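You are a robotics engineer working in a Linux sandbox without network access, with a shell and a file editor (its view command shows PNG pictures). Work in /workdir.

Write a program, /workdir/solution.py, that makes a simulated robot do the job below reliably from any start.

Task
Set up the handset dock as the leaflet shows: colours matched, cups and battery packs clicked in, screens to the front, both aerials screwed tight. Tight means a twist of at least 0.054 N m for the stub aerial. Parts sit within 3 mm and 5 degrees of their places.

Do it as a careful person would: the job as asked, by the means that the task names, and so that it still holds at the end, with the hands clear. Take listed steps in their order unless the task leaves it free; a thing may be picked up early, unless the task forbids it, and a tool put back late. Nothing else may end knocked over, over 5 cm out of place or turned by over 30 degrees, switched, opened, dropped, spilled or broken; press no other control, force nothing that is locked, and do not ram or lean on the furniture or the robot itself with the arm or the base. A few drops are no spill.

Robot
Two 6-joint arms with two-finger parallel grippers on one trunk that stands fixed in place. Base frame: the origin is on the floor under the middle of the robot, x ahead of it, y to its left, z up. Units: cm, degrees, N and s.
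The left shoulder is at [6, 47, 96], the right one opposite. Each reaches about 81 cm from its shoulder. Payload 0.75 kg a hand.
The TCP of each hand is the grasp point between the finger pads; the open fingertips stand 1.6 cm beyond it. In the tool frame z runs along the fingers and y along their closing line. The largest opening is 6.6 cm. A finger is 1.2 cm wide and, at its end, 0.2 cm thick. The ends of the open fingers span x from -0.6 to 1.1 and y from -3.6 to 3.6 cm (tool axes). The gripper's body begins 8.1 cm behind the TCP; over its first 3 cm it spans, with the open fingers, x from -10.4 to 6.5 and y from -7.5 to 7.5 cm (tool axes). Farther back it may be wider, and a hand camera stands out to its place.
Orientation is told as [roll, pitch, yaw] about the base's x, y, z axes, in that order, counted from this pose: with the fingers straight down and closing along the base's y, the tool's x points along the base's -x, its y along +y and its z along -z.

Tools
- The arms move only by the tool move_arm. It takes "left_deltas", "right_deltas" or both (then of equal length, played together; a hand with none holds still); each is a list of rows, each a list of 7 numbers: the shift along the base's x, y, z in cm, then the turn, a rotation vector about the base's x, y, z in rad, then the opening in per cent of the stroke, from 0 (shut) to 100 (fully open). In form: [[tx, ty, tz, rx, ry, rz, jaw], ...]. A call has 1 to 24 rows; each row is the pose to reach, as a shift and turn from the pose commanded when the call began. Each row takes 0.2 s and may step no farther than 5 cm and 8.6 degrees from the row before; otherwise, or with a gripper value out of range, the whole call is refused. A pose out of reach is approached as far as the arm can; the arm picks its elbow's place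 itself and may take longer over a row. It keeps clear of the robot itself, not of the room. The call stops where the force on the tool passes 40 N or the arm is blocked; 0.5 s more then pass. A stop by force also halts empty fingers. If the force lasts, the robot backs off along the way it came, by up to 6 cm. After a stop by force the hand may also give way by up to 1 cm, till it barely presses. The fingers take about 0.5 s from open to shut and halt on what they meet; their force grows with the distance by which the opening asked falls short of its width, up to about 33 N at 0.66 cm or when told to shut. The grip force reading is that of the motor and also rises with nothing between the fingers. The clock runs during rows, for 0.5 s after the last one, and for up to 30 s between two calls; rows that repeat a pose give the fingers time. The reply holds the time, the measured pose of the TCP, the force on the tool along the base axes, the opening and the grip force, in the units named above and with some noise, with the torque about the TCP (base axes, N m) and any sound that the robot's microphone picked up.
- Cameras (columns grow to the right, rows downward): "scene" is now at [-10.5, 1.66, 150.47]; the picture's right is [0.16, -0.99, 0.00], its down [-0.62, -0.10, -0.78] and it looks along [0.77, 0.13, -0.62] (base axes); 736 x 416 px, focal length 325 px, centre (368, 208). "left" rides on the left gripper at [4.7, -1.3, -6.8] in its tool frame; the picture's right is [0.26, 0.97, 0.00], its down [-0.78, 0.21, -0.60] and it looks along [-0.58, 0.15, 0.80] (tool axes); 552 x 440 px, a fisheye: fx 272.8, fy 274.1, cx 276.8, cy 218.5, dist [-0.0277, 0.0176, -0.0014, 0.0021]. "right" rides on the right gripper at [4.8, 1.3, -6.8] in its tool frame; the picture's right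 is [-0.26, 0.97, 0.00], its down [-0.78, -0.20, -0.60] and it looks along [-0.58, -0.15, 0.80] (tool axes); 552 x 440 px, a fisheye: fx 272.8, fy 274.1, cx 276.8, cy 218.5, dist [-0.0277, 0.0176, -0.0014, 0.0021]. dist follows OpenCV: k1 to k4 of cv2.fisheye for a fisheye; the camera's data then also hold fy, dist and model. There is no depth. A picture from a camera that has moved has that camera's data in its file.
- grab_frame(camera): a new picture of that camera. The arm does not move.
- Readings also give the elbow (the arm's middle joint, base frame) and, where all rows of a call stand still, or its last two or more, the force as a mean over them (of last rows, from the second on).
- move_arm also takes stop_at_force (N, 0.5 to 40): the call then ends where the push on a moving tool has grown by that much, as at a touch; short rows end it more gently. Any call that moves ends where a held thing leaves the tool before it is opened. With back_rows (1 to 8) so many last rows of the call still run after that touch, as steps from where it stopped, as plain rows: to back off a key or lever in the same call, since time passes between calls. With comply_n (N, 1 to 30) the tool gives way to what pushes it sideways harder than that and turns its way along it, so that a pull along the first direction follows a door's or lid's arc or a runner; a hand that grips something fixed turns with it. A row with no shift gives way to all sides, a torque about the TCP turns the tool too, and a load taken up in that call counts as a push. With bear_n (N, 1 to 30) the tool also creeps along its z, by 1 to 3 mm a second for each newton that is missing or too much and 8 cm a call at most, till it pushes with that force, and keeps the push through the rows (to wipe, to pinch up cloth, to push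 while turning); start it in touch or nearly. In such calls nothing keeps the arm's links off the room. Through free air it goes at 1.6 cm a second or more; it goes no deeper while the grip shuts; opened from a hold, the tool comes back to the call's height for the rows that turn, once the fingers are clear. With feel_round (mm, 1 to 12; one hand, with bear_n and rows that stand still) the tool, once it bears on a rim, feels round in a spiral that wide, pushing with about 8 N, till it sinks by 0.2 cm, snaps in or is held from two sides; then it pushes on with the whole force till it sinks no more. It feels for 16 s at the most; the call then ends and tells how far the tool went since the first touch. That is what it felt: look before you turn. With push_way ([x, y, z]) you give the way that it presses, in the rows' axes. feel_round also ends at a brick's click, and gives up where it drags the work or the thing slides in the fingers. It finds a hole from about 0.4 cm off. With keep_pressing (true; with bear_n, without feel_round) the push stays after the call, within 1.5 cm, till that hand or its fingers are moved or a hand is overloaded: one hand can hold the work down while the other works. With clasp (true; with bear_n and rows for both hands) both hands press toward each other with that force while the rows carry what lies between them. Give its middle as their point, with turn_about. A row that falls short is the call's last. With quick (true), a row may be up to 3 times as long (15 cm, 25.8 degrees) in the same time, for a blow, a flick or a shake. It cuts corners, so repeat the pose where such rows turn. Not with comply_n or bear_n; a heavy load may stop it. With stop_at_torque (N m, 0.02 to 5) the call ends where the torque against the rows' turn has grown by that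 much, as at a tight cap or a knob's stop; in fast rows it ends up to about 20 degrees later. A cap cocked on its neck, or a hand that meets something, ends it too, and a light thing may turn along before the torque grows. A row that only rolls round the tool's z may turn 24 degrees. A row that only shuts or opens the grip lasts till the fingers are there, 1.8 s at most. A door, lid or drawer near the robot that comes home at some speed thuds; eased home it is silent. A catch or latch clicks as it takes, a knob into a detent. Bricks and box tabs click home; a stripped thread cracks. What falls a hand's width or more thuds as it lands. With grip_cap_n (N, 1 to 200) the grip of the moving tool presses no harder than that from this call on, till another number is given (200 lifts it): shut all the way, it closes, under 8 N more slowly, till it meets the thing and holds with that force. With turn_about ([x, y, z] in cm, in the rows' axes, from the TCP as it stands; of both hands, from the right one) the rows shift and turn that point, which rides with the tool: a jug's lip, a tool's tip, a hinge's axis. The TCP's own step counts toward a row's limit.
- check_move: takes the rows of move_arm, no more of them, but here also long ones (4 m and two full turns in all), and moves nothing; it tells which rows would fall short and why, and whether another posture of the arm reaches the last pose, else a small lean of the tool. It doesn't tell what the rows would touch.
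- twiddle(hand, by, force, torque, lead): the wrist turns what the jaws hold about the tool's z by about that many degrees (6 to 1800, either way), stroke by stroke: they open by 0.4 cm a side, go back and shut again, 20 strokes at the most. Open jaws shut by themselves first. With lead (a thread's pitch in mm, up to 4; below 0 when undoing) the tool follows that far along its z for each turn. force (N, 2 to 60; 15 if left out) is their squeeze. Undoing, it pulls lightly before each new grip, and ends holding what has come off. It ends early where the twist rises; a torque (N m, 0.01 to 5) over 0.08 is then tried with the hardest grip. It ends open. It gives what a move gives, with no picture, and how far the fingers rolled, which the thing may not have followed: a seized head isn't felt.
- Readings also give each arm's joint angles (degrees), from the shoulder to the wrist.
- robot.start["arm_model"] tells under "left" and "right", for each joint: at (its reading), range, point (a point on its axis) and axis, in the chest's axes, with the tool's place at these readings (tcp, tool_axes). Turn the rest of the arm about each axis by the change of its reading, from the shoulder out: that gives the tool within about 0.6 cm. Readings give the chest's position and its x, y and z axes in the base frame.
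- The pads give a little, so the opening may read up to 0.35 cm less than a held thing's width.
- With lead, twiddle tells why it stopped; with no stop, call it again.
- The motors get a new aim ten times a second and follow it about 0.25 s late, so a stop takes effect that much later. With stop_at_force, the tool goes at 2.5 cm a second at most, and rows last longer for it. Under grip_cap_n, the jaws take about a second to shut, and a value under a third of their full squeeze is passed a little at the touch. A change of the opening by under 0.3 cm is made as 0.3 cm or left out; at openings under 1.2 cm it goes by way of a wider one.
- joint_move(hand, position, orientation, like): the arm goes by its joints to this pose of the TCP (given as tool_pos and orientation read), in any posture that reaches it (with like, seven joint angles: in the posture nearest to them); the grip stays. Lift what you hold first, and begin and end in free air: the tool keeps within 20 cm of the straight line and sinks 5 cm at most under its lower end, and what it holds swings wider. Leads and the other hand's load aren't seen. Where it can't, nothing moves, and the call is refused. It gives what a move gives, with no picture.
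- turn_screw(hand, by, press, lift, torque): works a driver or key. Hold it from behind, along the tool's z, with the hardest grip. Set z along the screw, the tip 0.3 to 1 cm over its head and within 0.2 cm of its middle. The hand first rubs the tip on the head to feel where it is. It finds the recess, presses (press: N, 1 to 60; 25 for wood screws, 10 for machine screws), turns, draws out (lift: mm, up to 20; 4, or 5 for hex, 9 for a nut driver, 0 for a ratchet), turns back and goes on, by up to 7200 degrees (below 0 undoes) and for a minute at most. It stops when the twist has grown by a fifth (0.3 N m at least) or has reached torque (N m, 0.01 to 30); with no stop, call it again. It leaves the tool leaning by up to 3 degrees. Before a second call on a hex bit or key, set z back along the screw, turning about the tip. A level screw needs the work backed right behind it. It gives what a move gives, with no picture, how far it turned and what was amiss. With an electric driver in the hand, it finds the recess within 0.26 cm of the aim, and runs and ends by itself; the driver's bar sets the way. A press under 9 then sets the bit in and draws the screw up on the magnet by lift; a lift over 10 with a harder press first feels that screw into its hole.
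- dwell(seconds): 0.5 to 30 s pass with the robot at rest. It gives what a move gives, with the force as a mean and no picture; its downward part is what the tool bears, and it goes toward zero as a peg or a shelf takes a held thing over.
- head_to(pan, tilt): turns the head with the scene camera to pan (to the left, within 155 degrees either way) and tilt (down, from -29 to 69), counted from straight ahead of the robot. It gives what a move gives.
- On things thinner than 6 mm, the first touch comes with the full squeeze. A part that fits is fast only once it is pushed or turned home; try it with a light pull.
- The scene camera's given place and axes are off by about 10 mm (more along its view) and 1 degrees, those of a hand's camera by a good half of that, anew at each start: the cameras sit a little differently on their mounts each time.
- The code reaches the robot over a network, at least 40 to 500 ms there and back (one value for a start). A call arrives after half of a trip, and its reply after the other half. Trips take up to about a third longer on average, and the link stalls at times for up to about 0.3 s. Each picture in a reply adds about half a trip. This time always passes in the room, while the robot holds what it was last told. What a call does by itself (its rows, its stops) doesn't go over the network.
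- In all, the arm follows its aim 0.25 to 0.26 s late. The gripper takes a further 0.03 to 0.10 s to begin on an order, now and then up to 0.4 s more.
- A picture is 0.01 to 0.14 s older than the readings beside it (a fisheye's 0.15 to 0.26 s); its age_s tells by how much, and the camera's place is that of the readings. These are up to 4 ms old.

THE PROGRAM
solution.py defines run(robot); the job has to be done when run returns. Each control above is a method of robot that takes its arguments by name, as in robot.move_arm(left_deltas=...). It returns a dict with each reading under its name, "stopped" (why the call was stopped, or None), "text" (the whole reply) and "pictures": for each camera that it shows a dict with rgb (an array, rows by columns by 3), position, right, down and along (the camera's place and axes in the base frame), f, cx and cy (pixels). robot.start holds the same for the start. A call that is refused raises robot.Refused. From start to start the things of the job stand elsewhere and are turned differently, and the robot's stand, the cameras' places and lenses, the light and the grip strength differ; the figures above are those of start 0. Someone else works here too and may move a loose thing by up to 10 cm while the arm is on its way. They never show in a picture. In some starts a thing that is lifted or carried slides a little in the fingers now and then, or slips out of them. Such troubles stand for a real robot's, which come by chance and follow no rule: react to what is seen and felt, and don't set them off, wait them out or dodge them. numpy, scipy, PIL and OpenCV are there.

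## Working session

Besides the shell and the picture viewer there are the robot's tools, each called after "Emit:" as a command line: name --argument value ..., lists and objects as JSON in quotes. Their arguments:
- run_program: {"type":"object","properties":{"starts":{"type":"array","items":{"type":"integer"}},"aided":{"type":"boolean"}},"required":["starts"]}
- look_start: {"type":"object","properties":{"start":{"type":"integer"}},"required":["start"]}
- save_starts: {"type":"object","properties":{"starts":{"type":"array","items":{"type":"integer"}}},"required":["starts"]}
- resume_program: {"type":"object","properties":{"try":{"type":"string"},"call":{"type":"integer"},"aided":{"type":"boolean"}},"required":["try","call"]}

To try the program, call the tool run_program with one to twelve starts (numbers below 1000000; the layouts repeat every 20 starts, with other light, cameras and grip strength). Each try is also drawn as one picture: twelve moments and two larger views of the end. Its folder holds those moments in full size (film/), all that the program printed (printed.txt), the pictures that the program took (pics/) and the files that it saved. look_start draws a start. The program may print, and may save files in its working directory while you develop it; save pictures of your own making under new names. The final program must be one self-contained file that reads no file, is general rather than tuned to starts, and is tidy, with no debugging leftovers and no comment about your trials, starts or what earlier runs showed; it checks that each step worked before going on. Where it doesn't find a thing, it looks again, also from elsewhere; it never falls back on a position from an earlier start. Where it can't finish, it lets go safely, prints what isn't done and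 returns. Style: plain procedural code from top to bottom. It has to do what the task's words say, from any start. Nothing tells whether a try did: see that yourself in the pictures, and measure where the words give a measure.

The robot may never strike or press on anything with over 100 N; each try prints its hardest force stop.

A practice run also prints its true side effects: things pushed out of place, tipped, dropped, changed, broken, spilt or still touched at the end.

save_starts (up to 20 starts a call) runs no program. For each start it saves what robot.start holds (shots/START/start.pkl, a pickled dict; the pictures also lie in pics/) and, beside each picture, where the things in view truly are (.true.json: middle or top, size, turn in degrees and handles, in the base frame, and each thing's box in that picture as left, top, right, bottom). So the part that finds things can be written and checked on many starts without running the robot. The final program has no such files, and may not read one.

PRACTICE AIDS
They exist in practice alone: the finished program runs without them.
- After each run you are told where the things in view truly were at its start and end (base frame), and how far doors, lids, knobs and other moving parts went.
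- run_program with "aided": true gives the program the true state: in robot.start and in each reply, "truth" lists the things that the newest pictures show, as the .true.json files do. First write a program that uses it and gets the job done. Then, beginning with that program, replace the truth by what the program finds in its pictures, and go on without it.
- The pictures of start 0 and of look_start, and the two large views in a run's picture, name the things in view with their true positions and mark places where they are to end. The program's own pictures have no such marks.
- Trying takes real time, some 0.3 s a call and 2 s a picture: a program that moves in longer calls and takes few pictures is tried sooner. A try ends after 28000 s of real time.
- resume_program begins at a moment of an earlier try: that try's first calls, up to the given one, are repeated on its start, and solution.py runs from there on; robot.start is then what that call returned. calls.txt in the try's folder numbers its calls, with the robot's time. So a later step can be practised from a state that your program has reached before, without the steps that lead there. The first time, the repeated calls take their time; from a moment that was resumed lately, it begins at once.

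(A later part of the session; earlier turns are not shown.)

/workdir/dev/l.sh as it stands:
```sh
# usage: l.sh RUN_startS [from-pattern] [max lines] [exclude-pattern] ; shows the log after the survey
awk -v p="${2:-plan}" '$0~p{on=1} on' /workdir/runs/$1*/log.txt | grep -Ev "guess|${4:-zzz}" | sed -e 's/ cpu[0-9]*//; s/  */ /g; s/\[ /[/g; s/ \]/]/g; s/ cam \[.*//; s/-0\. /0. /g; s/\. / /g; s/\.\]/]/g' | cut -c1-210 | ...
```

Emit:
run_program --starts '[20,21,22,25,31,33]' --aided true

```text
start 20: the program crashed; ended at 1200 s after 613 calls; force stops 0; side effects: none; picture: runs/022_start20/film.png
truly, at the start (base frame, cm): blue handset middle [59.0, 31.5, 76.9], turned -88.0 degrees; blue stylus middle [46.2, -34.9, 81.0], turned -90.0 degrees; green handset middle [59.0, 40.0, 76.9], turned -92.0 degrees; green stylus middle [46.2, -23.9, 81.0], turned -90.0 degrees; yellow handset middle [59.0, 23.0, 76.9], turned -89.0 degrees; yellow stylus middle [46.2, -29.4, 81.0], turned -90.0 degrees; blue cup middle [63.0, -34.0, 77.7], turned -86.0 degrees; battery pack middle [44.5, 26.0, 76.5], turned -93.0 degrees; green cup middle [63.0, -23.5, 77.7], turned -93.0 degrees; battery pack middle [44.5, 18.0, 76.5], turned -88.0 degrees; yellow cup middle [54.5, -29.5, 77.7], turned -88.0 degrees; battery pack middle [44.5, 10.0, 76.5], turned -86.0 degrees; stub aerial middle [53.5, -21.5, 80.2], turned -90.0 degrees; stub aerial middle [53.5, -37.5, 80.2], turned -90.0 degrees; dock board middle [53.0, 1.0, 76.4], turned -90.0 degrees; charging dock middle [56.5, 1.0, 77.6], turned -90.0 degrees
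truly, at the end (base frame, cm): blue handset middle [56.5, 12.1, 85.1], turned 90.0 degrees; blue stylus middle [46.5, -34.5, 80.9], turned -92.0 degrees; green handset middle [56.4, 2.0, 85.1], turned 90.0 degrees; green stylus middle [46.5, -23.5, 80.9], turned -93.0 degrees; yellow handset middle [56.4, -8.0, 85.1], turned 90.0 degrees; yellow stylus middle [46.5, -29.0, 80.9], turned -93.0 degrees; blue cup middle [56.5, 12.0, 79.9], turned -90.0 degrees; battery pack middle [58.1, 2.0, 85.9], turned 92.0 degrees; green cup middle [56.5, 2.0, 79.9], turned -90.0 degrees; battery pack middle [58.2, 12.1, 85.8], turned 90.0 degrees; yellow cup middle [56.5, -8.0, 79.9], turned -90.0 degrees; battery pack middle [58.3, -8.0, 85.8], turned 90.0 degrees; stub aerial middle [53.5, -21.5, 80.2], turned -90.0 degrees; stub aerial middle [53.5, -37.5, 80.2], turned -90.0 degrees; charging dock middle [56.5, 1.0, 77.6], turned -90.0 degrees; dock board middle [53.0, 1.0, 76.4], turned -90.0 degrees
truly, parts that move: left drawer of the table slides from 0 (shut) to 310 (open) mm: 0 at the start, 0 to 0 on the way, 0 at the end; right drawer of the table slides from 0 (shut) to 310 (open) mm: 0 at the start, 0 to 0 on the way, 0 at the end; brown mailer left front ear turns from 90 (shut) to 0 (open) degrees: -0 at the start, -0 to -0 on the way, -0 at the end
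  r = _umath_linalg.det(a, signature=signature)
Traceback (most recent call last):
  File "solution.py", line 2080, in run
    while steps and persist(*steps[0][1:]):
                    ~~~~~~~^^^^^^^^^^^^^^^
  File "solution.py", line 2070, in persist
    return any(step(*arguments) for _ in range(5))
  File "solution.py", line 2070, in <genexpr>
    return any(step(*arguments) for _ in range(5))
               ~~~~^^^^^^^^^^^^
  File "solution.py", line 1957, in click_pack
    if not travel(hand, joints_for(hand, lifted(where(handset) @ pose, height)), WIDEST):
           ~~~~~~^^^^^^^^^^^^^^^^^^^^^^^^^^^^^^^^^^^^^^^^^^^^^^^^^^^^^^^^^^^^^^^^^^^^^^^
  File "solution.py", line 1129, in travel
    way = route(hand, goal, max(arm["jaw"], opening(hand)))
  File "solution.py", line 1101, in route
    risk = (np.exp(6 - 6 * travel_room(hand, dense(path, 1.8), gap)) - 1).sum() / 400
                                             ~~~~~^^^^^^^^^^^
  File "solution.py", line 1058, in dense
    swing = Rotation.from_matrix(poses[1:, :3, :3] @ np.swapaxes(poses[:-1, :3, :3], 1, 2)).magnitude().max() / 0.125
            ~~~~~~~~~~~~~~~~~~~~^^^^^^^^^^^^^^^^^^^^^^^^^^^^^^^^^^^^^^^^^^^^^^^^^^^^^^^^^^^
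  File "scipy/spatial/transform/_rotation.pyx", line 1159, in scipy.spatial.transform._rotation.Rotation.from_matrix
numpy.linalg.LinAlgError: SVD did not converge

start 21: the program ran to its end; ended at 2077 s after 1146 calls; force stops 0; side effects: none; picture: runs/022_start21/film.png
truly, at the start (base frame, cm): blue handset middle [49.0, 21.5, 76.9], turned -88.0 degrees; blue stylus middle [36.2, -44.9, 81.0], turned -90.0 degrees; green handset middle [49.0, 30.0, 76.9], turned -92.0 degrees; green stylus middle [36.2, -33.9, 81.0], turned -90.0 degrees; yellow handset middle [49.0, 13.0, 76.9], turned -89.0 degrees; yellow stylus middle [36.2, -39.4, 81.0], turned -90.0 degrees; blue cup middle [53.0, -44.0, 77.7], turned -86.0 degrees; battery pack middle [34.5, 16.0, 76.5], turned -93.0 degrees; green cup middle [53.0, -33.5, 77.7], turned -93.0 degrees; battery pack middle [34.5, 8.0, 76.5], turned -88.0 degrees; yellow cup middle [44.5, -39.5, 77.7], turned -88.0 degrees; battery pack middle [34.5, 0.0, 76.5], turned -86.0 degrees; stub aerial middle [43.5, -31.5, 80.2], turned -90.0 degrees; stub aerial middle [43.5, -47.5, 80.2], turned -90.0 degrees; charging dock middle [46.5, -9.0, 77.6], turned -90.0 degrees; dock board middle [43.0, -9.0, 76.4], turned -90.0 degrees
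truly, at the end (base frame, cm): blue handset middle [39.9, 0.2, 85.2], turned 104.0 degrees; blue stylus middle [37.8, -5.2, 81.3], turned 180.0 degrees; green handset middle [42.2, -9.6, 85.1], turned 104.0 degrees; green stylus middle [39.8, -15.5, 81.3], turned -20.0 degrees; yellow handset middle [44.7, -19.2, 85.1], turned 104.0 degrees; yellow stylus middle [42.4, -25.2, 81.3], turned -89.0 degrees; blue cup middle [39.9, 0.2, 80.0], turned -76.0 degrees; battery pack middle [43.5, -9.2, 85.8], turned 104.0 degrees; green cup middle [42.3, -9.5, 79.9], turned -76.0 degrees; battery pack middle [41.2, 0.5, 85.9], turned 104.0 degrees; yellow cup middle [44.7, -19.2, 79.9], turned -76.0 degrees; battery pack middle [46.0, -18.8, 85.8], turned 104.0 degrees; stub aerial middle [43.2, 5.0, 83.6], turned 177.0 degrees; stub aerial middle [30.4, -9.7, 76.2], turned -15.0 degrees; teal t-shirt middle [37.1, -68.6, 78.7], its own corners (two of the hem, then the upper outer ends) [[37.1, -76.6, 75.2], [36.0, -69.2, 75.1], [46.5, -63.7, 75.1], [28.9, -74.0, 75.1]], the middle of its top edge [38.4, -60.2, 75.5], 19% lying open; washcloth middle [58.0, -64.8, 77.2], its own corners [[56.9, -69.6, 75.3], [64.1, -60.8, 75.3], [54.6, -62.7, 78.9], [48.7, -71.8, 75.3]], 28% lying open
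truly, parts that move: left drawer of the table slides from 0 (shut) to 310 (open) mm: 0 at the start, 0 to 0 on the way, 0 at the end; right drawer of the table slides from 0 (shut) to 310 (open) mm: 0 at the start, 0 to 0 on the way, 0 at the end
Not done: the left aerial, the right aerial

start 22: the program ran to its end; ended at 2415 s after 1232 calls; force stops 4, the hardest at 40 N; side effects: none; picture: runs/022_start22/film.png
truly, at the start (base frame, cm): blue handset middle [44.0, 31.5, 76.9], turned -88.0 degrees; blue stylus middle [31.2, -34.9, 81.0], turned -90.0 degrees; green handset middle [44.0, 40.0, 76.9], turned -92.0 degrees; green stylus middle [31.2, -23.9, 81.0], turned -90.0 degrees; yellow handset middle [44.0, 23.0, 76.9], turned -89.0 degrees; yellow stylus middle [31.2, -29.4, 81.0], turned -90.0 degrees; blue cup middle [48.0, -34.0, 77.7], turned -86.0 degrees; battery pack middle [29.5, 26.0, 76.5], turned -93.0 degrees; green cup middle [48.0, -23.5, 77.7], turned -93.0 degrees; battery pack middle [29.5, 18.0, 76.5], turned -88.0 degrees; yellow cup middle [39.5, -29.5, 77.7], turned -88.0 degrees; battery pack middle [29.5, 10.0, 76.5], turned -86.0 degrees; stub aerial middle [38.5, -21.5, 80.2], turned -90.0 degrees; stub aerial middle [38.5, -37.5, 80.2], turned -90.0 degrees; charging dock middle [41.5, 1.0, 77.6], turned -90.0 degrees; dock board middle [38.0, 1.0, 76.4], turned -90.0 degrees
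truly, at the end (base frame, cm): blue handset middle [41.1, 11.7, 85.1], turned 92.0 degrees; blue stylus middle [37.3, 6.8, 81.3], turned 13.0 degrees; green handset middle [41.3, 1.7, 85.1], turned 92.0 degrees; green stylus middle [38.0, -3.2, 81.3], turned -32.0 degrees; yellow handset middle [41.5, -8.3, 85.1], turned 92.0 degrees; yellow stylus middle [38.3, -13.2, 81.3], turned -55.0 degrees; blue cup middle [41.0, 11.6, 79.9], turned -88.0 degrees; battery pack middle [42.6, 1.7, 85.8], turned 92.0 degrees; green cup middle [41.3, 1.6, 79.9], turned -88.0 degrees; battery pack middle [42.4, 11.7, 85.8], turned 92.0 degrees; yellow cup middle [41.5, -8.4, 79.9], turned -88.0 degrees; battery pack middle [42.8, -8.3, 85.8], turned 92.0 degrees; stub aerial middle [45.3, 15.5, 83.4], turned -128.0 degrees; stub aerial middle [46.0, -14.0, 83.4], turned 143.0 degrees; teal t-shirt middle [32.1, -58.6, 78.7], its own corners (two of the hem, then the upper outer ends) [[32.0, -66.6, 75.2], [31.0, -59.2, 75.1], [41.4, -53.7, 75.1], [23.8, -64.0, 75.1]], the middle of its top edge [33.4, -50.2, 75.5], 19% lying open; washcloth middle [53.0, -54.8, 77.2], its own corners [[51.9, -59.6, 75.3], [59.1, -50.8, 75.3], [49.6, -52.7, 78.9], [43.7, -61.8, 75.3]], 28% lying open
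The dock is set up.

start 25: the program ran to its end; ended at 2949 s after 1444 calls; force stops 36, the hardest at 40 N; side effects: none; picture: runs/022_start25/film.png
truly, at the start (base frame, cm): blue handset middle [49.0, 36.5, 76.9], turned -88.0 degrees; blue stylus middle [36.2, -29.9, 81.0], turned -90.0 degrees; green handset middle [49.0, 45.0, 76.9], turned -92.0 degrees; green stylus middle [36.2, -18.9, 81.0], turned -90.0 degrees; yellow handset middle [49.0, 28.0, 76.9], turned -89.0 degrees; yellow stylus middle [36.2, -24.4, 81.0], turned -90.0 degrees; blue cup middle [53.0, -29.0, 77.7], turned -86.0 degrees; battery pack middle [33.5, 32.3, 76.5], turned 85.0 degrees; green cup middle [53.0, -18.5, 77.7], turned -93.0 degrees; battery pack middle [34.5, 23.0, 76.5], turned -88.0 degrees; yellow cup middle [43.9, -26.4, 77.7], turned 20.0 degrees; battery pack middle [34.5, 15.0, 76.5], turned -86.0 degrees; stub aerial middle [43.5, -16.5, 80.2], turned -90.0 degrees; stub aerial middle [43.5, -32.5, 80.2], turned -90.0 degrees; charging dock middle [46.5, 6.0, 77.6], turned -90.0 degrees; dock board middle [43.0, 6.0, 76.4], turned -90.0 degrees
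truly, at the end (base frame, cm): blue handset middle [45.7, 15.7, 85.1], turned 94.0 degrees; blue stylus middle [42.1, 10.2, 81.3], turned -143.0 degrees; green handset middle [46.3, 5.8, 85.1], turned 93.0 degrees; green stylus middle [42.7, 0.8, 81.3], turned -53.0 degrees; yellow handset middle [46.9, -4.2, 85.1], turned 93.0 degrees; yellow stylus middle [43.9, -9.1, 81.3], turned -52.0 degrees; blue cup middle [45.7, 15.8, 79.9], turned -86.0 degrees; battery pack middle [47.6, 5.8, 85.8], turned 93.0 degrees; green cup middle [46.3, 5.8, 79.9], turned -87.0 degrees; yellow cup middle [46.9, -4.2, 79.9], turned -86.0 degrees; battery pack middle [48.2, -4.1, 85.8], turned 93.0 degrees; stub aerial middle [49.8, 19.8, 83.4], turned -134.0 degrees; stub aerial middle [51.7, -9.7, 83.4], turned -123.0 degrees; teal t-shirt middle [37.1, -53.6, 78.7], its own corners (two of the hem, then the upper outer ends) [[37.1, -61.6, 75.2], [36.0, -54.2, 75.1], [46.5, -48.7, 75.1], [28.9, -59.0, 75.1]], the middle of its top edge [38.4, -45.2, 75.5], 19% lying open; washcloth middle [58.0, -49.8, 77.2], its own corners [[56.9, -54.6, 75.3], [64.1, -45.8, 75.3], [54.6, -47.7, 78.9], [48.7, -56.8, 75.3]], 28% lying open
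truly, parts that move: left drawer of the table slides from 0 (shut) to 310 (open) mm: 0 at the start, 0 to 0 on the way, 0 at the end; right drawer of the table slides from 0 (shut) to 310 (open) mm: 0 at the start, 0 to 0 on the way, 0 at the end; brown mailer left front ear turns from 90 (shut) to 0 (open) degrees: -0 at the start, -0 to -0 on the way, -0 at the end
The dock is set up.

start 31: the program ran to its end; ended at 1324 s after 731 calls; force stops 0; side effects: none; picture: runs/022_start31/film.png
truly, at the start (base frame, cm): blue handset middle [59.0, 26.5, 76.9], turned -88.0 degrees; blue stylus middle [46.2, -39.9, 81.0], turned -90.0 degrees; green handset middle [57.7, 36.3, 76.9], turned 103.0 degrees; green stylus middle [46.2, -28.9, 81.0], turned -90.0 degrees; yellow handset middle [59.0, 18.0, 76.9], turned -89.0 degrees; yellow stylus middle [46.2, -34.4, 81.0], turned -90.0 degrees; blue cup middle [63.0, -39.0, 77.7], turned -86.0 degrees; battery pack middle [44.5, 21.0, 76.5], turned -93.0 degrees; green cup middle [63.0, -28.5, 77.7], turned -93.0 degrees; battery pack middle [44.5, 13.0, 76.5], turned -88.0 degrees; yellow cup middle [54.5, -34.5, 77.7], turned -88.0 degrees; battery pack middle [44.5, 5.0, 76.5], turned -86.0 degrees; stub aerial middle [53.5, -26.5, 80.2], turned -90.0 degrees; stub aerial middle [53.5, -42.5, 80.2], turned -90.0 degrees; dock board middle [53.0, -4.0, 76.4], turned -90.0 degrees; charging dock middle [56.5, -4.0, 77.6], turned -90.0 degrees
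truly, at the end (base frame, cm): blue handset middle [56.5, 7.1, 85.1], turned 90.0 degrees; blue stylus middle [46.6, -39.5, 80.9], turned -93.0 degrees; green handset middle [56.5, -3.0, 85.1], turned 89.0 degrees; green stylus middle [46.6, -28.5, 80.9], turned -93.0 degrees; yellow handset middle [56.6, -13.0, 85.1], turned 90.0 degrees; yellow stylus middle [46.6, -34.0, 80.9], turned -93.0 degrees; blue cup middle [56.5, 7.0, 79.9], turned -90.0 degrees; battery pack middle [58.1, -3.0, 85.9], turned 88.0 degrees; green cup middle [56.5, -3.0, 79.9], turned -90.0 degrees; battery pack middle [58.3, 7.1, 85.8], turned 91.0 degrees; yellow cup middle [56.5, -13.0, 79.9], turned -90.0 degrees; battery pack middle [58.3, -12.9, 85.8], turned 91.0 degrees; stub aerial middle [53.5, -26.5, 80.2], turned -90.0 degrees; stub aerial middle [53.5, -42.5, 80.2], turned -90.0 degrees; teal t-shirt middle [47.1, -63.6, 78.7], its own corners (two of the hem, then the upper outer ends) [[47.0, -71.6, 75.2], [45.9, -64.2, 75.1], [56.4, -58.7, 75.1], [38.8, -69.0, 75.1]], the middle of its top edge [48.4, -55.3, 75.5], 19% lying open
truly, parts that move: left drawer of the table slides from 0 (shut) to 310 (open) mm: 0 at the start, 0 to 0 on the way, 0 at the end; right drawer of the table slides from 0 (shut) to 310 (open) mm: 0 at the start, 0 to 0 on the way, 0 at the end
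Not done: the green handset's pack, the blue handset's pack, the yellow handset's pack, the green stylus, the blue stylus, the yellow stylus, the left aerial, the right aerial

start 33: the program ran to its end; ended at 2313 s after 1378 calls; force stops 0; side effects: none; picture: runs/022_start33/film.png
truly, at the start (base frame, cm): blue handset middle [49.0, 26.5, 76.9], turned -88.0 degrees; blue stylus middle [36.2, -39.9, 81.0], turned -90.0 degrees; green handset middle [49.0, 35.0, 76.9], turned -92.0 degrees; green stylus middle [36.2, -28.9, 81.0], turned -90.0 degrees; yellow handset middle [49.0, 18.0, 76.9], turned -89.0 degrees; yellow stylus middle [36.2, -34.4, 81.0], turned -90.0 degrees; blue cup middle [53.0, -39.0, 77.7], turned -86.0 degrees; battery pack middle [34.5, 21.0, 76.5], turned -93.0 degrees; green cup middle [53.0, -28.5, 77.7], turned -93.0 degrees; battery pack middle [34.5, 13.0, 76.5], turned -88.0 degrees; yellow cup middle [45.8, -34.3, 77.7], turned -112.0 degrees; battery pack middle [34.5, 5.0, 76.5], turned -86.0 degrees; stub aerial middle [43.5, -26.5, 80.2], turned -90.0 degrees; stub aerial middle [43.5, -42.5, 80.2], turned -90.0 degrees; charging dock middle [46.5, -4.0, 77.6], turned -90.0 degrees; dock board middle [43.0, -4.0, 76.4], turned -90.0 degrees
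truly, at the end (base frame, cm): blue handset middle [41.1, 6.9, 85.1], turned 103.0 degrees; blue stylus middle [38.8, 1.6, 81.3], turned -160.0 degrees; green handset middle [43.2, -2.8, 85.1], turned 102.0 degrees; green stylus middle [41.1, -8.7, 81.3], turned -44.0 degrees; yellow handset middle [45.4, -12.6, 85.1], turned 103.0 degrees; yellow stylus middle [43.2, -18.5, 81.3], turned 136.0 degrees; blue cup middle [41.1, 6.9, 79.9], turned -78.0 degrees; battery pack middle [44.5, -2.5, 85.8], turned 102.0 degrees; green cup middle [43.2, -2.9, 79.9], turned -78.0 degrees; battery pack middle [42.3, 7.2, 85.8], turned 103.0 degrees; yellow cup middle [45.3, -12.6, 79.9], turned -77.0 degrees; battery pack middle [46.7, -12.3, 85.8], turned 103.0 degrees; stub aerial middle [44.6, 11.6, 83.6], turned 136.0 degrees; stub aerial middle [49.3, 11.3, 80.2], turned -59.0 degrees; teal t-shirt middle [37.1, -63.6, 78.7], its own corners (two of the hem, then the upper outer ends) [[37.0, -71.6, 75.2], [35.9, -64.2, 75.1], [46.4, -58.7, 75.1], [28.8, -69.0, 75.1]], the middle of its top edge [38.4, -55.2, 75.5], 19% lying open; washcloth middle [58.0, -59.8, 77.2], its own corners [[56.9, -64.6, 75.3], [64.1, -55.8, 75.3], [54.6, -57.7, 78.9], [48.7, -66.8, 75.3]], 28% lying open
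truly, parts that move: right drawer of the table slides from 0 (shut) to 310 (open) mm: 0 at the start, 0 to 0 on the way, 0 at the end; left drawer of the table slides from 0 (shut) to 310 (open) mm: 0 at the start, 0 to 0 on the way, 0 at the end
Not done: the left aerial, the right aerial
```

```bash
cd /workdir; for s in 20 21 22 25 31 33; do echo "== $s: $(grep -E 'DONE' runs/022_start$s/log.txt | sed -E 's/\[([0-9]+) ([0-9]+)s cpu([0-9]+)\] DONE (the )?/\1,\2s,c\3 /' | tr '\n' ';')"; grep -E "FORGET|FOUND|NOPICK|ASIDE" runs/022_start$s/log.txt | cut -c1-90 | head -14; done
```

```text
== 20: 68,169s,c34 finding the dock and its parts;131,308s,c36 green cup;197,430s,c38 blue cup;253,534s,c41 yellow cup;341,694s,c43 green handset;501,971s,c48 blue handset;595,1157s,c50 yellow handset;
[460 897s cpu46] ASIDE blue handset 5.14
== 21: 68,159s,c35 finding the dock and its parts;100,233s,c36 green cup;135,292s,c37 blue cup;170,344s,c38 yellow cup;258,486s,c41 green handset;355,636s,c44 blue handset;451,804s,c48 yellow handset;464,832s,c49 green handset's pack;477,864s,c49 blue handset's pack;490,895s,c50 yellow handset's pack;616,1113s,c58 green stylus;646,1164s,c60 blue stylus;675,1209s,c61 yellow stylus;
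[261 496s cpu42] NOPICK pack 2 6.59
[504 917s cpu51] ASIDE green stylus 0.64
[504 917s cpu51] FORGET green stylus
[505 919s cpu51] FORGET green stylus
[514 945s cpu52] FOUND green stylus 1.0 [-4.15 -3.59  8.15] [ 0.06 -0.02  1.  ]
[517 956s cpu52] FORGET green stylus
[517 956s cpu52] NOPICK green stylus 3.09
[519 959s cpu52] FORGET green stylus
[528 984s cpu53] FOUND green stylus 1.0 [-4.15 -3.77  8.02] [ 0.07 -0.02  1.  ]
[531 992s cpu53] NOPICK green stylus 3.09
[545 1012s cpu54] ASIDE green stylus 0.63
[545 1012s cpu54] FORGET green stylus
[546 1014s cpu54] FORGET green stylus
[553 1031s cpu54] FOUND green stylus 1.0 [-4.06 -4.3   8.21] [0.04 0.06 1.  ]
== 22: 69,162s,c33 finding the dock and its parts;103,237s,c33 green cup;164,344s,c36 blue cup;196,397s,c37 yellow cup;279,528s,c41 green handset;365,669s,c43 blue handset;458,835s,c49 yellow handset;471,868s,c50 green handset's pack;484,898s,c51 blue handset's pack;497,928s,c51 yellow handset's pack;619,1159s,c59 green stylus;651,1214s,c61 blue stylus;689,1270s,c63 yellow stylus;825,1608s,c83 left aerial;1223,2390s,c130 right aerial;
[510 950s cpu52] ASIDE green stylus 0.68
[510 950s cpu52] FORGET green stylus
[511 952s cpu52] FORGET green stylus
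[516 966s cpu52] FOUND green stylus 1.0 [-3.42 -4.33  8.25] [-0.    0.03  1.  ]
[518 972s cpu53] FORGET green stylus
[518 972s cpu53] NOPICK green stylus 3.12
[520 975s cpu53] FORGET green stylus
[532 1011s cpu54] FOUND green stylus 1.0 [-3.4  -4.46  8.09] [-0.03  0.09  1.  ]
[536 1025s cpu54] FORGET green stylus
[536 1025s cpu54] NOPICK green stylus 3.12
[538 1028s cpu54] FORGET green stylus
[546 1052s cpu55] FOUND green stylus 1.0 [-3.38 -4.33  8.08] [-0.04  0.05  1.  ]
[550 1065s cpu55] NOPICK green stylus 3.12
[563 1083s cpu56] NOPICK green stylus 3.12
== 25: 73,166s,c33 finding the dock and its parts;133,284s,c35 green cup;199,407s,c40 blue cup;234,461s,c41 yellow cup;319,597s,c46 green handset;407,735s,c49 blue handset;498,891s,c53 yellow handset;513,926s,c54 green handset's pack;526,955s,c54 blue handset's pack;540,986s,c55 yellow handset's pack;571,1030s,c57 green stylus;618,1104s,c59 blue stylus;647,1147s,c60 yellow stylus;791,1474s,c74 left aerial;1436,2926s,c156 right aerial;
[136 295s cpu36] FORGET blue cup
[136 295s cpu36] NOPICK blue cup 6.17
[138 298s cpu36] FORGET blue cup
[143 309s cpu37] FOUND blue cup 0.62 [  4.98 -26.31   2.1 ] [ 0. -0.  1.]
[574 1040s cpu57] NOPICK blue stylus 3.47
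[920 1745s cpu94] FORGET aerial 1
[920 1745s cpu94] FORGET aerial 1
[928 1770s cpu94] FOUND aerial 1 1.0 [  5.55 -14.44   7.72] [ 0.01 -0.    1.  ]
[946 1795s cpu95] ASIDE aerial 1 1.05
[954 1806s cpu96] FORGET aerial 1
[955 1807s cpu96] FORGET aerial 1
[962 1825s cpu97] FOUND aerial 1 1.0 [  3.9  -15.07   7.84] [ 0.01 -0.    1.  ]
[981 1857s cpu98] ASIDE aerial 1 1.05
[989 1868s cpu98] FORGET aerial 1
== 31: 72,164s,c35 finding the dock and its parts;128,275s,c38 green cup;190,375s,c39 blue cup;227,434s,c41 yellow cup;323,600s,c45 green handset;524,920s,c51 blue handset;658,1167s,c59 yellow handset;
[335 625s cpu45] ASIDE pack 2 0.0
[335 625s cpu45] FORGET pack 2
[336 626s cpu45] FORGET pack 2
[342 640s cpu46] FOUND pack 2 0.64 [-12.15  17.17   0.91] [ 1. -0.  0.]
[483 851s cpu49] ASIDE blue handset 5.15
[591 1042s cpu55] ASIDE yellow handset 0.0
[591 1042s cpu55] FORGET yellow handset
[592 1045s cpu55] FORGET yellow handset
[599 1060s cpu56] FOUND yellow handset 0.58 [-12.34  17.46   1.33] [1. 0. 0.]
== 33: 69,139s,c32 finding the dock and its parts;103,205s,c33 green cup;161,289s,c35 blue cup;195,335s,c36 yellow cup;284,454s,c39 green handset;371,572s,c42 blue handset;477,732s,c49 yellow handset;491,758s,c50 green handset's pack;505,786s,c51 blue handset's pack;518,814s,c51 yellow handset's pack;548,850s,c53 green stylus;579,894s,c54 blue stylus;621,957s,c55 yellow stylus;
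[588 910s cpu55] NOPICK yellow stylus 3.19
[802 1268s cpu74] FORGET aerial 2
[933 1472s cpu95] FORGET aerial 1
[933 1472s cpu95] FORGET aerial 1
[940 1487s cpu96] FOUND aerial 1 0.73 [ 0.64 20.27  0.69] [ 1.    0.   -0.03]
[1099 1668s cpu128] ASIDE aerial 1 1.07
```

```bash
cd /workdir && sh dev/l.sh 022_start31 "DONE the yellow handset" 60 "TRUTH| fit |final"
```

```text
[658 1167s] DONE the yellow handset
[658 1167s] pinch green handset right 5.0 [0.26 0.41 -0.88] [0.55 -0.8 8.81] [38 53 45 8 55 129]
[670 1197s] PINCH 3.86 [-0.07 -0.05 0.18 0 0 0]
[673 1202s] pinch green handset right 5.36 [0.3 0.33 -0.9] [0.55 -0.8 8.01] [40 54 42 1 56 134]
[683 1222s] PINCH 3.98 [-0.31 -0.06 -0.39 0 0.02 0]
[686 1227s] pinch green handset right 5.98 [0.34 0.32 -0.88] [0.55 0 8.81] [42 54 42 -2 55 136]
[695 1246s] PINCH 4.1 [-0.15 -0.09 -0.12 0 0.01 -0]
[698 1251s] pinch green handset right 6.02 [0.26 0.41 -0.88] [0.55 -0.8 8.81] [38 53 44 8 55 129]
[707 1270s] PINCH 3.86 [-0.15 -0.12 -0.29 -0.01 0.01 0]
[710 1275s] pinch green handset right 6.06 [0.34 0.32 -0.88] [0.55 0 8.01] [42 54 43 -2 54 136]
[720 1295s] PINCH 4.29 [-0.02 0.13 0.06 0 0 0.01]
[725 1306s] END ["the green handset's pack", "the blue handset's pack", "the yellow handset's pack", 'the green stylus', 'the blue stylus', 'the yellow stylus', 'the left aerial', 'the right aerial']
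```

```bash
cd /workdir && sh dev/l.sh 022_start21 "DONE the yellow stylus" 75 "TRUTH| fit |final"
```

```text
[675 1209s] DONE the yellow stylus
[675 1209s] plan aerial 2 right total 4.07 pick 0.0 place -0.0 to [-12.5 -6 4.6] [0 0 1] grasp [0 0 5.98] dir [0 0 -1] [0 0 -1] [48 25 101 2 53 124]
[694 1245s] down [-0.04 0.09 0.03] [0 0 -0] F [1 1 2] M [-0.08, 0.04, 0.02] gap 1.04
[695 1246s] down [-0.05 0.1 0] [0 0 -0] F [1 1 4] M [-0.12, 0.03, -0.05] gap 1.04
[696 1247s] down [-0.09 0.15 0] [0.1 0.1 -0] F [1 2 12] M [-0.25, 0.18, 0.0] gap 1.04
[700 1253s] plan aerial 2 left total 2.15 pick 0.05 place 1.84 to [4.4 14.76 7.8] [0 0 1] grasp [-0.01 0 5.99] dir [0 -0.71 -0.71] [0.23 -0.67 -0.71] [-34 39 83 -54 33 81]
[715 1285s] ATTEMPT aerial 2 left [0 0 0]
[720 1292s] hover [0.02 -0.01 1.19] [-0.1 0.3 -0.1] F [2 -2 3] gap 1.04
[723 1295s] land [-0.03 -0.05 0.51] [-0.1 -0.1 -0.1] F [-1 1 5] gap 1.04
[724 1295s] ON [-0.03 0 0.5] [0.5 0 -0] F [-1 1 5] gap 1.04
[724 1295s] arc 10 55
[726 1301s] stroke 0.0 -44.8 44.8 0 [-0.21, 0.03, 0.1] 1.05
[728 1302s] free [0.02 0.16 0.62] [2.3 -0.7 0.1] F [-9 4 2] gap 2.45
[732 1314s] stroke 10.45 -44.88 100.12 0 [-0.04, 0.11, 0.12] 1.11
[734 1315s] free [0 -0.01 0.5] [-0.1 -0.1 -0] F [-15 8 2] gap 2.39
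[737 1323s] stroke 10.06 -44.79 154.97 0 [-0.12, 0.14, 0.07] 1.09
[739 1325s] free [0 -0.01 0.48] [0 -0.1 -0] F [-13 6 2] gap 2.39
[742 1333s] stroke 10.03 -45.15 210.16 0 [0.02, -0.01, 0.09] 1.06
[744 1334s] free [0 0 0.46] [0.1 -0.2 -0] F [-1 0 3] gap 2.37
[747 1343s] stroke 10.34 -44.96 265.46 0 [-0.14, 0.08, 0.1] 1.08
[749 1345s] free [0.01 0 0.43] [0.1 -0.3 -0] F [-14 7 2] gap 2.38
[753 1356s] stroke 10.4 -45.05 320.91 0 [-0.05, 0.01, 0.16] 1.06
[755 1357s] free [-0.01 -0.03 0.38] [0 0.1 0] F [-15 7 2] gap 2.37
[759 1368s] stroke 10.0 -45.02 375.94 0 [0.08, 0.02, 0.09] 1.06
[761 1370s] free [-0.02 -0.03 0.36] [-0.1 0.2 0] F [-11 7 3] gap 2.37
[765 1380s] stroke 10.08 -45.17 431.19 0 [0.02, 0.0, 0.09] 1.04
[767 1381s] free [-0.03 -0.05 0.34] [-0.2 0.3 0] F [-13 7 3] gap 2.44
[771 1391s] stroke 10.14 -44.88 486.21 0 [0.04, 0.04, 0.08] 1.08
[773 1392s] free [-0.02 -0.03 0.34] [-0.1 0.2 0] F [-14 8 2] gap 2.38
[776 1401s] stroke 9.97 -45.02 541.19 0 [-0.02, 0.01, 0.1] 1.04
[778 1402s] free [-0.01 0 0.33] [0.2 0 -0] F [-14 8 3] gap 2.44
[782 1412s] stroke 10.31 -44.99 596.49 0 [-0.05, 0.02, 0.11] 1.06
[784 1413s] free [0.01 0.08 0.41] [3.5 -0.9 -0.2] F [-13 7 2] gap 2.37
[788 1423s] stroke 10.24 -44.75 651.49 0 [0.01, -0.03, 0.16] 1.06
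[790 1425s] free [-0.01 0.14 0.5] [1.6 -0.7 0.1] F [-10 6 3] gap 2.37
[794 1435s] stroke 10.07 -44.57 706.13 0 [0.02, 0.06, 0.09] 1.05
[796 1436s] free [0 0.13 0.31] [3.2 -0.9 -0.1] F [-13 7 2] gap 2.45
[799 1444s] stroke 10.07 -44.72 760.92 0 [-0.08, 0.15, 0.1] 1.06
[801 1446s] free [-0.08 -0.28 0.3] [-1.6 0.8 -0] F [-11 6 3] gap 2.37
[805 1457s] stroke 10.13 -44.68 815.73 0 [-0.04, 0.12, 0.1] 1.06
[807 1458s] free [0 -0.02 0.24] [0.1 -0.1 -0] F [-13 7 2] gap 2.37
[810 1467s] stroke 10.08 -44.82 870.64 0 [0.07, 0.11, 0.08] 1.04
[812 1468s] free [0 0 0.25] [2 -0.5 0.2] F [-12 7 3] gap 2.44
[817 1480s] stroke 9.23 -44.72 924.59 0 [-0.03, 0.09, 0.07] 1.08
[819 1481s] free [-0.03 -0.01 0.25] [0.1 0.3 0] F [-11 5 2] gap 2.38
[824 1493s] stroke 8.26 -45.47 978.32 0 [-0.08, 0.03, 0.11] 0.0
[826 1495s] free [-0.2 0.01 0.26] [0.1 1 0] F [-7 3 2] gap 2.39
[837 1547s] stroke 55.54 -47.75 1081.61 0 [-0.03, 0.01, 0.18] 0.01
[839 1548s] free [0 0 0.2] [0 0 0] F [-7 3 2] gap 2.42
[845 1571s] FORGET aerial 2
[845 1571s] plan aerial 1 right total 3.59 pick 0.0 place -0.0 to [-12.5 -12 4.6] [0 0 1] grasp [0 0 5.98] dir [0 0 -1] [0 0 -1] [42 19 112 2 48 118]
[865 1614s] down [-0.03 0.06 0.02] [0.1 -0.1 -0] F [1 0 3] M [-0.03, 0.06, 0.02] gap 1.04
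[866 1616s] down [-0.03 0.06 0.02] [0.1 -0.1 0.1] F [-4 -3 8] M [0.06, -0.1, 0.09] gap 1.04
[870 1622s] plan aerial 1 left total 3.39 pick 1.01 place 2.06 to [2.61 15.12 7.73] [0 0 1] grasp [-0.02 0 7.59] dir [0 -0.87 -0.5] [0.26 -0.83 -0.5] [-32 36 95 -96 36 124]
[890 1665s] ATTEMPT aerial 1 left [0 0 0]
[901 1679s] ATTEMPT aerial 1 left [0 0 0]
[909 1689s] ATTEMPT aerial 1 left [0.2 0 0]
[921 1704s] hover [0.11 -0.05 1.04] [0.1 0 -0.1] F [4 -8 -6] gap 0.97
[924 1707s] land [0.36 -0.15 1.1] [-0.6 -0.5 -0] F [-2 -4 6] gap 0.97
[925 1707s] ON [-0.47 0.5 1.1] [6.2 4.9 -3.2] F [-2 -4 6] gap 0.97
[927 1711s] ATTEMPT aerial 1 left [-0.17 0.14 0]
[940 1730s] hover [0.82 1.18 1.06] [0.2 -0.1 1.7] F [-2 5 0] gap 0.97
[943 1735s] land [1.02 1.16 0.67] [0 -0.5 1.6] F [1 4 6] gap 0.97
[944 1735s] ON [2.4 0.23 0.39] [-3.4 -2.6 -1.9] F [1 4 6] gap 0.97
[946 1738s] ATTEMPT aerial 1 left [0.04 -0.24 0]
[959 1757s] hover [1.04 0.84 0.99] [0.3 -0.3 0.7] F [4 10 -4] gap 0.97
[962 1761s] land [1.19 0.52 1.01] [-0.7 -0.3 1.5] F [3 10 7] gap 0.97
[963 1761s] ON [1.58 0.44 1] [-0.4 -0.3 0.8] F [3 10 7] gap 0.97
[965 1764s] ATTEMPT aerial 1 left [0.13 0.23 0]
[978 1781s] hover [1.11 0.23 2.14] [-0.9 -0.9 0.7] F [7 8 13] gap 0.97
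[981 1785s] land [1.19 0.09 2.09] [-1.5 -1.2 0.9] F [5 11 22] gap 0.97
[982 1785s] ON [1.5 0.02 2.14] [-1.4 -1.2 0.4] F [5 11 22] gap 0.97
[984 1789s] ATTEMPT aerial 1 left [-0.26 -0.1 0]
[997 1805s] hover [1.05 0.15 2.12] [-1 -1.1 1] F [14 13 20] gap 0.95
[1000 1810s] land [1.12 0.05 2.13] [-1.4 -1.4 0.9] F [6 18 28] gap 0.95
```

```bash
cd /workdir && sh dev/l.sh 022_start22 "DONE the left aerial" 400 "TRUTH| fit |final|free" | cut -c1-130 | head -90
```

```text
[825 1608s] DONE the left aerial
[825 1608s] plan aerial 1 right total 1.1 pick 0.01 place 0.84 to [4.9 -14.61 7.79] [0 0.01 1] grasp [-0.01 0 5.98] dir [-0.02 0.2
[841 1639s] ATTEMPT aerial 1 right [0 0 0]
[846 1648s] hover [0 -0.07 1.14] [-0.1 0.1 -0.1] F [2 1 3] gap 1.03
[849 1651s] land [0.1 0.04 0.77] [0.3 -0.3 0.1] F [5 3 10] gap 1.03
[852 1655s] ATTEMPT aerial 1 right [0 0 0]
[856 1659s] ATTEMPT aerial 1 right [0.2 0 0]
[860 1664s] ATTEMPT aerial 1 right [-0.17 0.14 0]
[864 1669s] hover [-0.09 0.18 1.13] [0.1 0 -0.2] F [13 8 -2] gap 1.03
[867 1672s] land [-0.03 0.2 0.82] [0.3 -0.4 0.1] F [3 2 11] gap 1.03
[868 1672s] ON [1.75 -0.57 1.16] [-6 -20.3 -9.8] F [3 2 11] gap 1.03
[870 1677s] ATTEMPT aerial 1 right [0.04 -0.24 0]
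[874 1682s] ATTEMPT aerial 1 right [0.13 0.23 0]
[877 1685s] ATTEMPT aerial 1 right [-0.26 -0.1 0]
[880 1688s] ATTEMPT aerial 1 right [0.28 -0.1 0]
[883 1692s] ATTEMPT aerial 1 right [-0.16 0.28 0]
[886 1695s] ATTEMPT aerial 1 right [-0.06 -0.33 0]
[889 1698s] ATTEMPT aerial 1 right [0.28 0.23 0]
[890 1698s] hover [-3.79 -2.61 1.96] [-9 5.4 -4] F [8 5 -0] gap 1.03
[890 1698s] land [-3.79 -2.61 1.96] [-9 5.4 -4] F [8 5 -0] gap 1.03
[891 1698s] ON [-3.82 -2.5 1.87] [-7.8 4.6 -4.2] F [8 5 -0] gap 1.03
[893 1703s] ATTEMPT aerial 1 right [-0.38 0 0]
[894 1703s] hover [-5.35 -2.48 1.58] [-8.6 10.2 -10.3] F [10 6 -3] gap 1.03
[894 1703s] land [-5.35 -2.48 1.58] [-8.6 10.2 -10.3] F [10 6 -3] gap 1.03
[895 1703s] ON [-5.4 -2.45 1.55] [-8.2 10.8 -10.4] F [10 6 -3] gap 1.03
[897 1707s] ATTEMPT aerial 1 right [0.31 -0.26 0]
[898 1707s] hover [-5.95 -2.75 1.68] [-9 13.1 -10.4] F [0 0 -1] gap 1.03
[898 1707s] land [-5.95 -2.75 1.68] [-9 13.1 -10.4] F [0 0 -1] gap 1.03
[899 1707s] ON [-5.98 -2.74 1.66] [-8.8 13.7 -10.5] F [0 0 -1] gap 1.03
[900 1710s] !! move_arm None ['right hand out of reach, approached as far as the arm can: row 2 (row 2: joint 5 at its end (1 is a
[901 1711s] ATTEMPT aerial 1 right [-0.07 0.41 0]
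[902 1712s] !! move_arm None ['right hand out of reach, approached as far as the arm can: row 1 (row 1: joint 5 at its end (1 is a
[904 1714s] !! move_arm None ['right hand out of reach, approached as far as the arm can: row 1 (row 1: joint 2, 5 at its end (1 i
[908 1718s] !! move_arm None ['right hand out of reach, approached as far as the arm can: row 1 (row 1: joint 2, 5 at its end (1 i
[908 1718s] hover [-6.81 -3.04 -0.8] [-9.2 14.5 -4.6] F [-18 -12 5] gap 1.03
[911 1722s] land [-5.71 -2.79 -2.91] [-7.2 10.9 -2.3] F [-17 -10 4] gap 1.03
[912 1722s] ON [-5.02 -2.92 -3.73] [-8.3 -0.5 1.7] F [-17 -10 4] gap 1.03
[914 1725s] ASIDE aerial 1 1.03
[921 1741s] down [0.06 0.1 -0.13] [-0.1 -0.2 -0.2] F [2 1 3] M [0.02, 0.12, 0.08] gap 1.03
[925 1747s] plan aerial 1 right total 1.02 pick 0.01 place 0.84 to [4.62 -14.66 7.8] [0 0.01 1] grasp [0.01 0 5.98] dir [-0.18 0.1
[927 1751s] FORGET aerial 1
[927 1751s] NOPICK aerial 1 3.5
[929 1754s] FORGET aerial 1
[933 1764s] FOUND aerial 1 0.75 [-11.46 -15.95 0.68] [1 0 -0.01]
[933 1764s] plan aerial 1 right total 3.13 pick 0.37 place 2.58 to [4.62 -14.66 7.8] [0 0.01 1] grasp [0.42 0 5.74] dir [-0.16 0.4
[948 1798s] ATTEMPT aerial 1 right [0 0 0]
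[952 1805s] hover [0.06 -0.06 1.01] [-0.1 0 0.2] F [2 0 2] gap 1.03
[955 1809s] land [-0.02 0.08 0.44] [0.3 0.1 -0] F [0 0 5] gap 1.03
[956 1809s] ON [-0.05 0.1 0.43] [-0.1 0.2 0.1] F [0 0 5] gap 1.03
[956 1809s] arc 15 80
[958 1814s] stroke 0.1 -64.58 64.68 0 [0.09, -0.01, 0.0] 1.06
[963 1826s] stroke 15.07 -64.2 143.96 0 [0.1, -0.01, -0.01] 1.1
[968 1838s] stroke 14.99 -64.17 223.12 0 [0.1, -0.04, 0.03] 1.06
[973 1850s] stroke 15.01 -64.16 302.29 0 [0.13, -0.04, 0.01] 1.1
[978 1862s] stroke 15.06 -64.41 381.76 0 [0.11, -0.07, 0.0] 1.06
[983 1874s] stroke 14.9 -64.15 460.81 0 [0.03, -0.02, 0.03] 1.06
[988 1886s] stroke 15.18 -64.36 540.36 0 [0.09, -0.03, 0.02] 1.06
[993 1900s] stroke 14.97 -64.43 619.76 0 [0.05, -0.02, 0.09] 1.1
[998 1911s] stroke 14.96 -64.07 698.79 0 [0.06, -0.03, 0.04] 1.06
[1003 1925s] stroke 15.12 -64.29 778.2 0 [0.09, 0.0, 0.11] 1.06
[1008 1936s] stroke 14.98 -64.33 857.52 0 [0.06, -0.04, 0.11] 1.06
[1013 1950s] stroke 14.83 -64.25 936.6 0 [0.07, -0.03, 0.09] 1.06
[1018 1964s] stroke 14.84 -64.49 1015.93 0 [0.06, -0.05, 0.09] 1.06
[1024 1979s] stroke 14.9 -64.84 1095.68 0 [-0.09, 0.09, 0.04] 1.06
[1029 1994s] stroke 14.9 -64.61 1175.19 0 [0.06, 0.1, 0.1] 1.06
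[1034 2008s] stroke 14.98 -64.29 1254.47 0 [0.11, -0.03, 0.12] 1.06
[1041 2022s] stroke 14.71 -64.93 1334.11 0 [0.12, -0.02, 0.04] 0.0
[1048 2040s] stroke 17.65 -61.64 1413.41 0 [0.01, 0.05, 0.04] 0.0
[1051 2048s] FORGET aerial 1
[1051 2048s] FORGET aerial 1
[1057 2066s] FOUND aerial 1 1.0 [4.31 -14.68 7.79] [0 0.01 1]
[1057 2066s] plan aerial 1 right total 0.95 pick 0.04 place 0.91 to [4.05 -14.97 7.74] [0 0.01 1] grasp [0.01 0 7.58] dir [-0.22 0
[1072 2096s] ASIDE aerial 1 0.91
[1073 2098s] !! move_arm stopped in row 5 (right hand): the force on the tool passed its limit at 40 N (the readings are from afte
[1075 2101s] !! move_arm stopped in row 5 (right hand): the force on the tool passed its limit at 40 N (the readings are from afte
[1077 2104s] !! move_arm stopped in row 4 (right hand): the force on the tool passed its limit at 40 N (the readings are from afte
[1079 2106s] !! move_arm stopped in row 4 (right hand): the force on the tool passed its limit at 40 N (the readings are from afte
[1079 2106s] FORGET aerial 1
[1080 2108s] FORGET aerial 1
[1086 2122s] FOUND aerial 1 1.0 [6.39 -11.21 4.6] [0 0 1]
[1086 2122s] plan aerial 1 right total 1.02 pick 0.05 place 0.91 to [4.05 -14.97 7.74] [0 0.01 1] grasp [0.01 0 7.58] dir [-0.16 0
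[1088 2126s] FORGET aerial 1
[1088 2126s] NOPICK aerial 1 3.46
[1090 2129s] FORGET aerial 1
[1096 2144s] FOUND aerial 1 1.0 [5.53 -17.33 4.6] [0 0 1]
[1096 2144s] plan aerial 1 right total 0.99 pick 0.04 place 0.91 to [4.05 -14.97 7.74] [0 0.01 1] grasp [-0.01 0 7.58] dir [0.18 0
[1098 2150s] NOPICK aerial 1 3.46
[1100 2153s] plan aerial 1 right total 0.99 pick 0.04 place 0.91 to [4.05 -14.97 7.74] [0 0.01 1] grasp [-0.01 0 7.58] dir [0.09 0
[1102 2157s] NOPICK aerial 1 3.46
[1104 2160s] plan aerial 1 right total 0.98 pick 0.04 place 0.91 to [4.05 -14.97 7.74] [0 0.01 1] grasp [-0.01 0 7.58] dir [0.07 0
```

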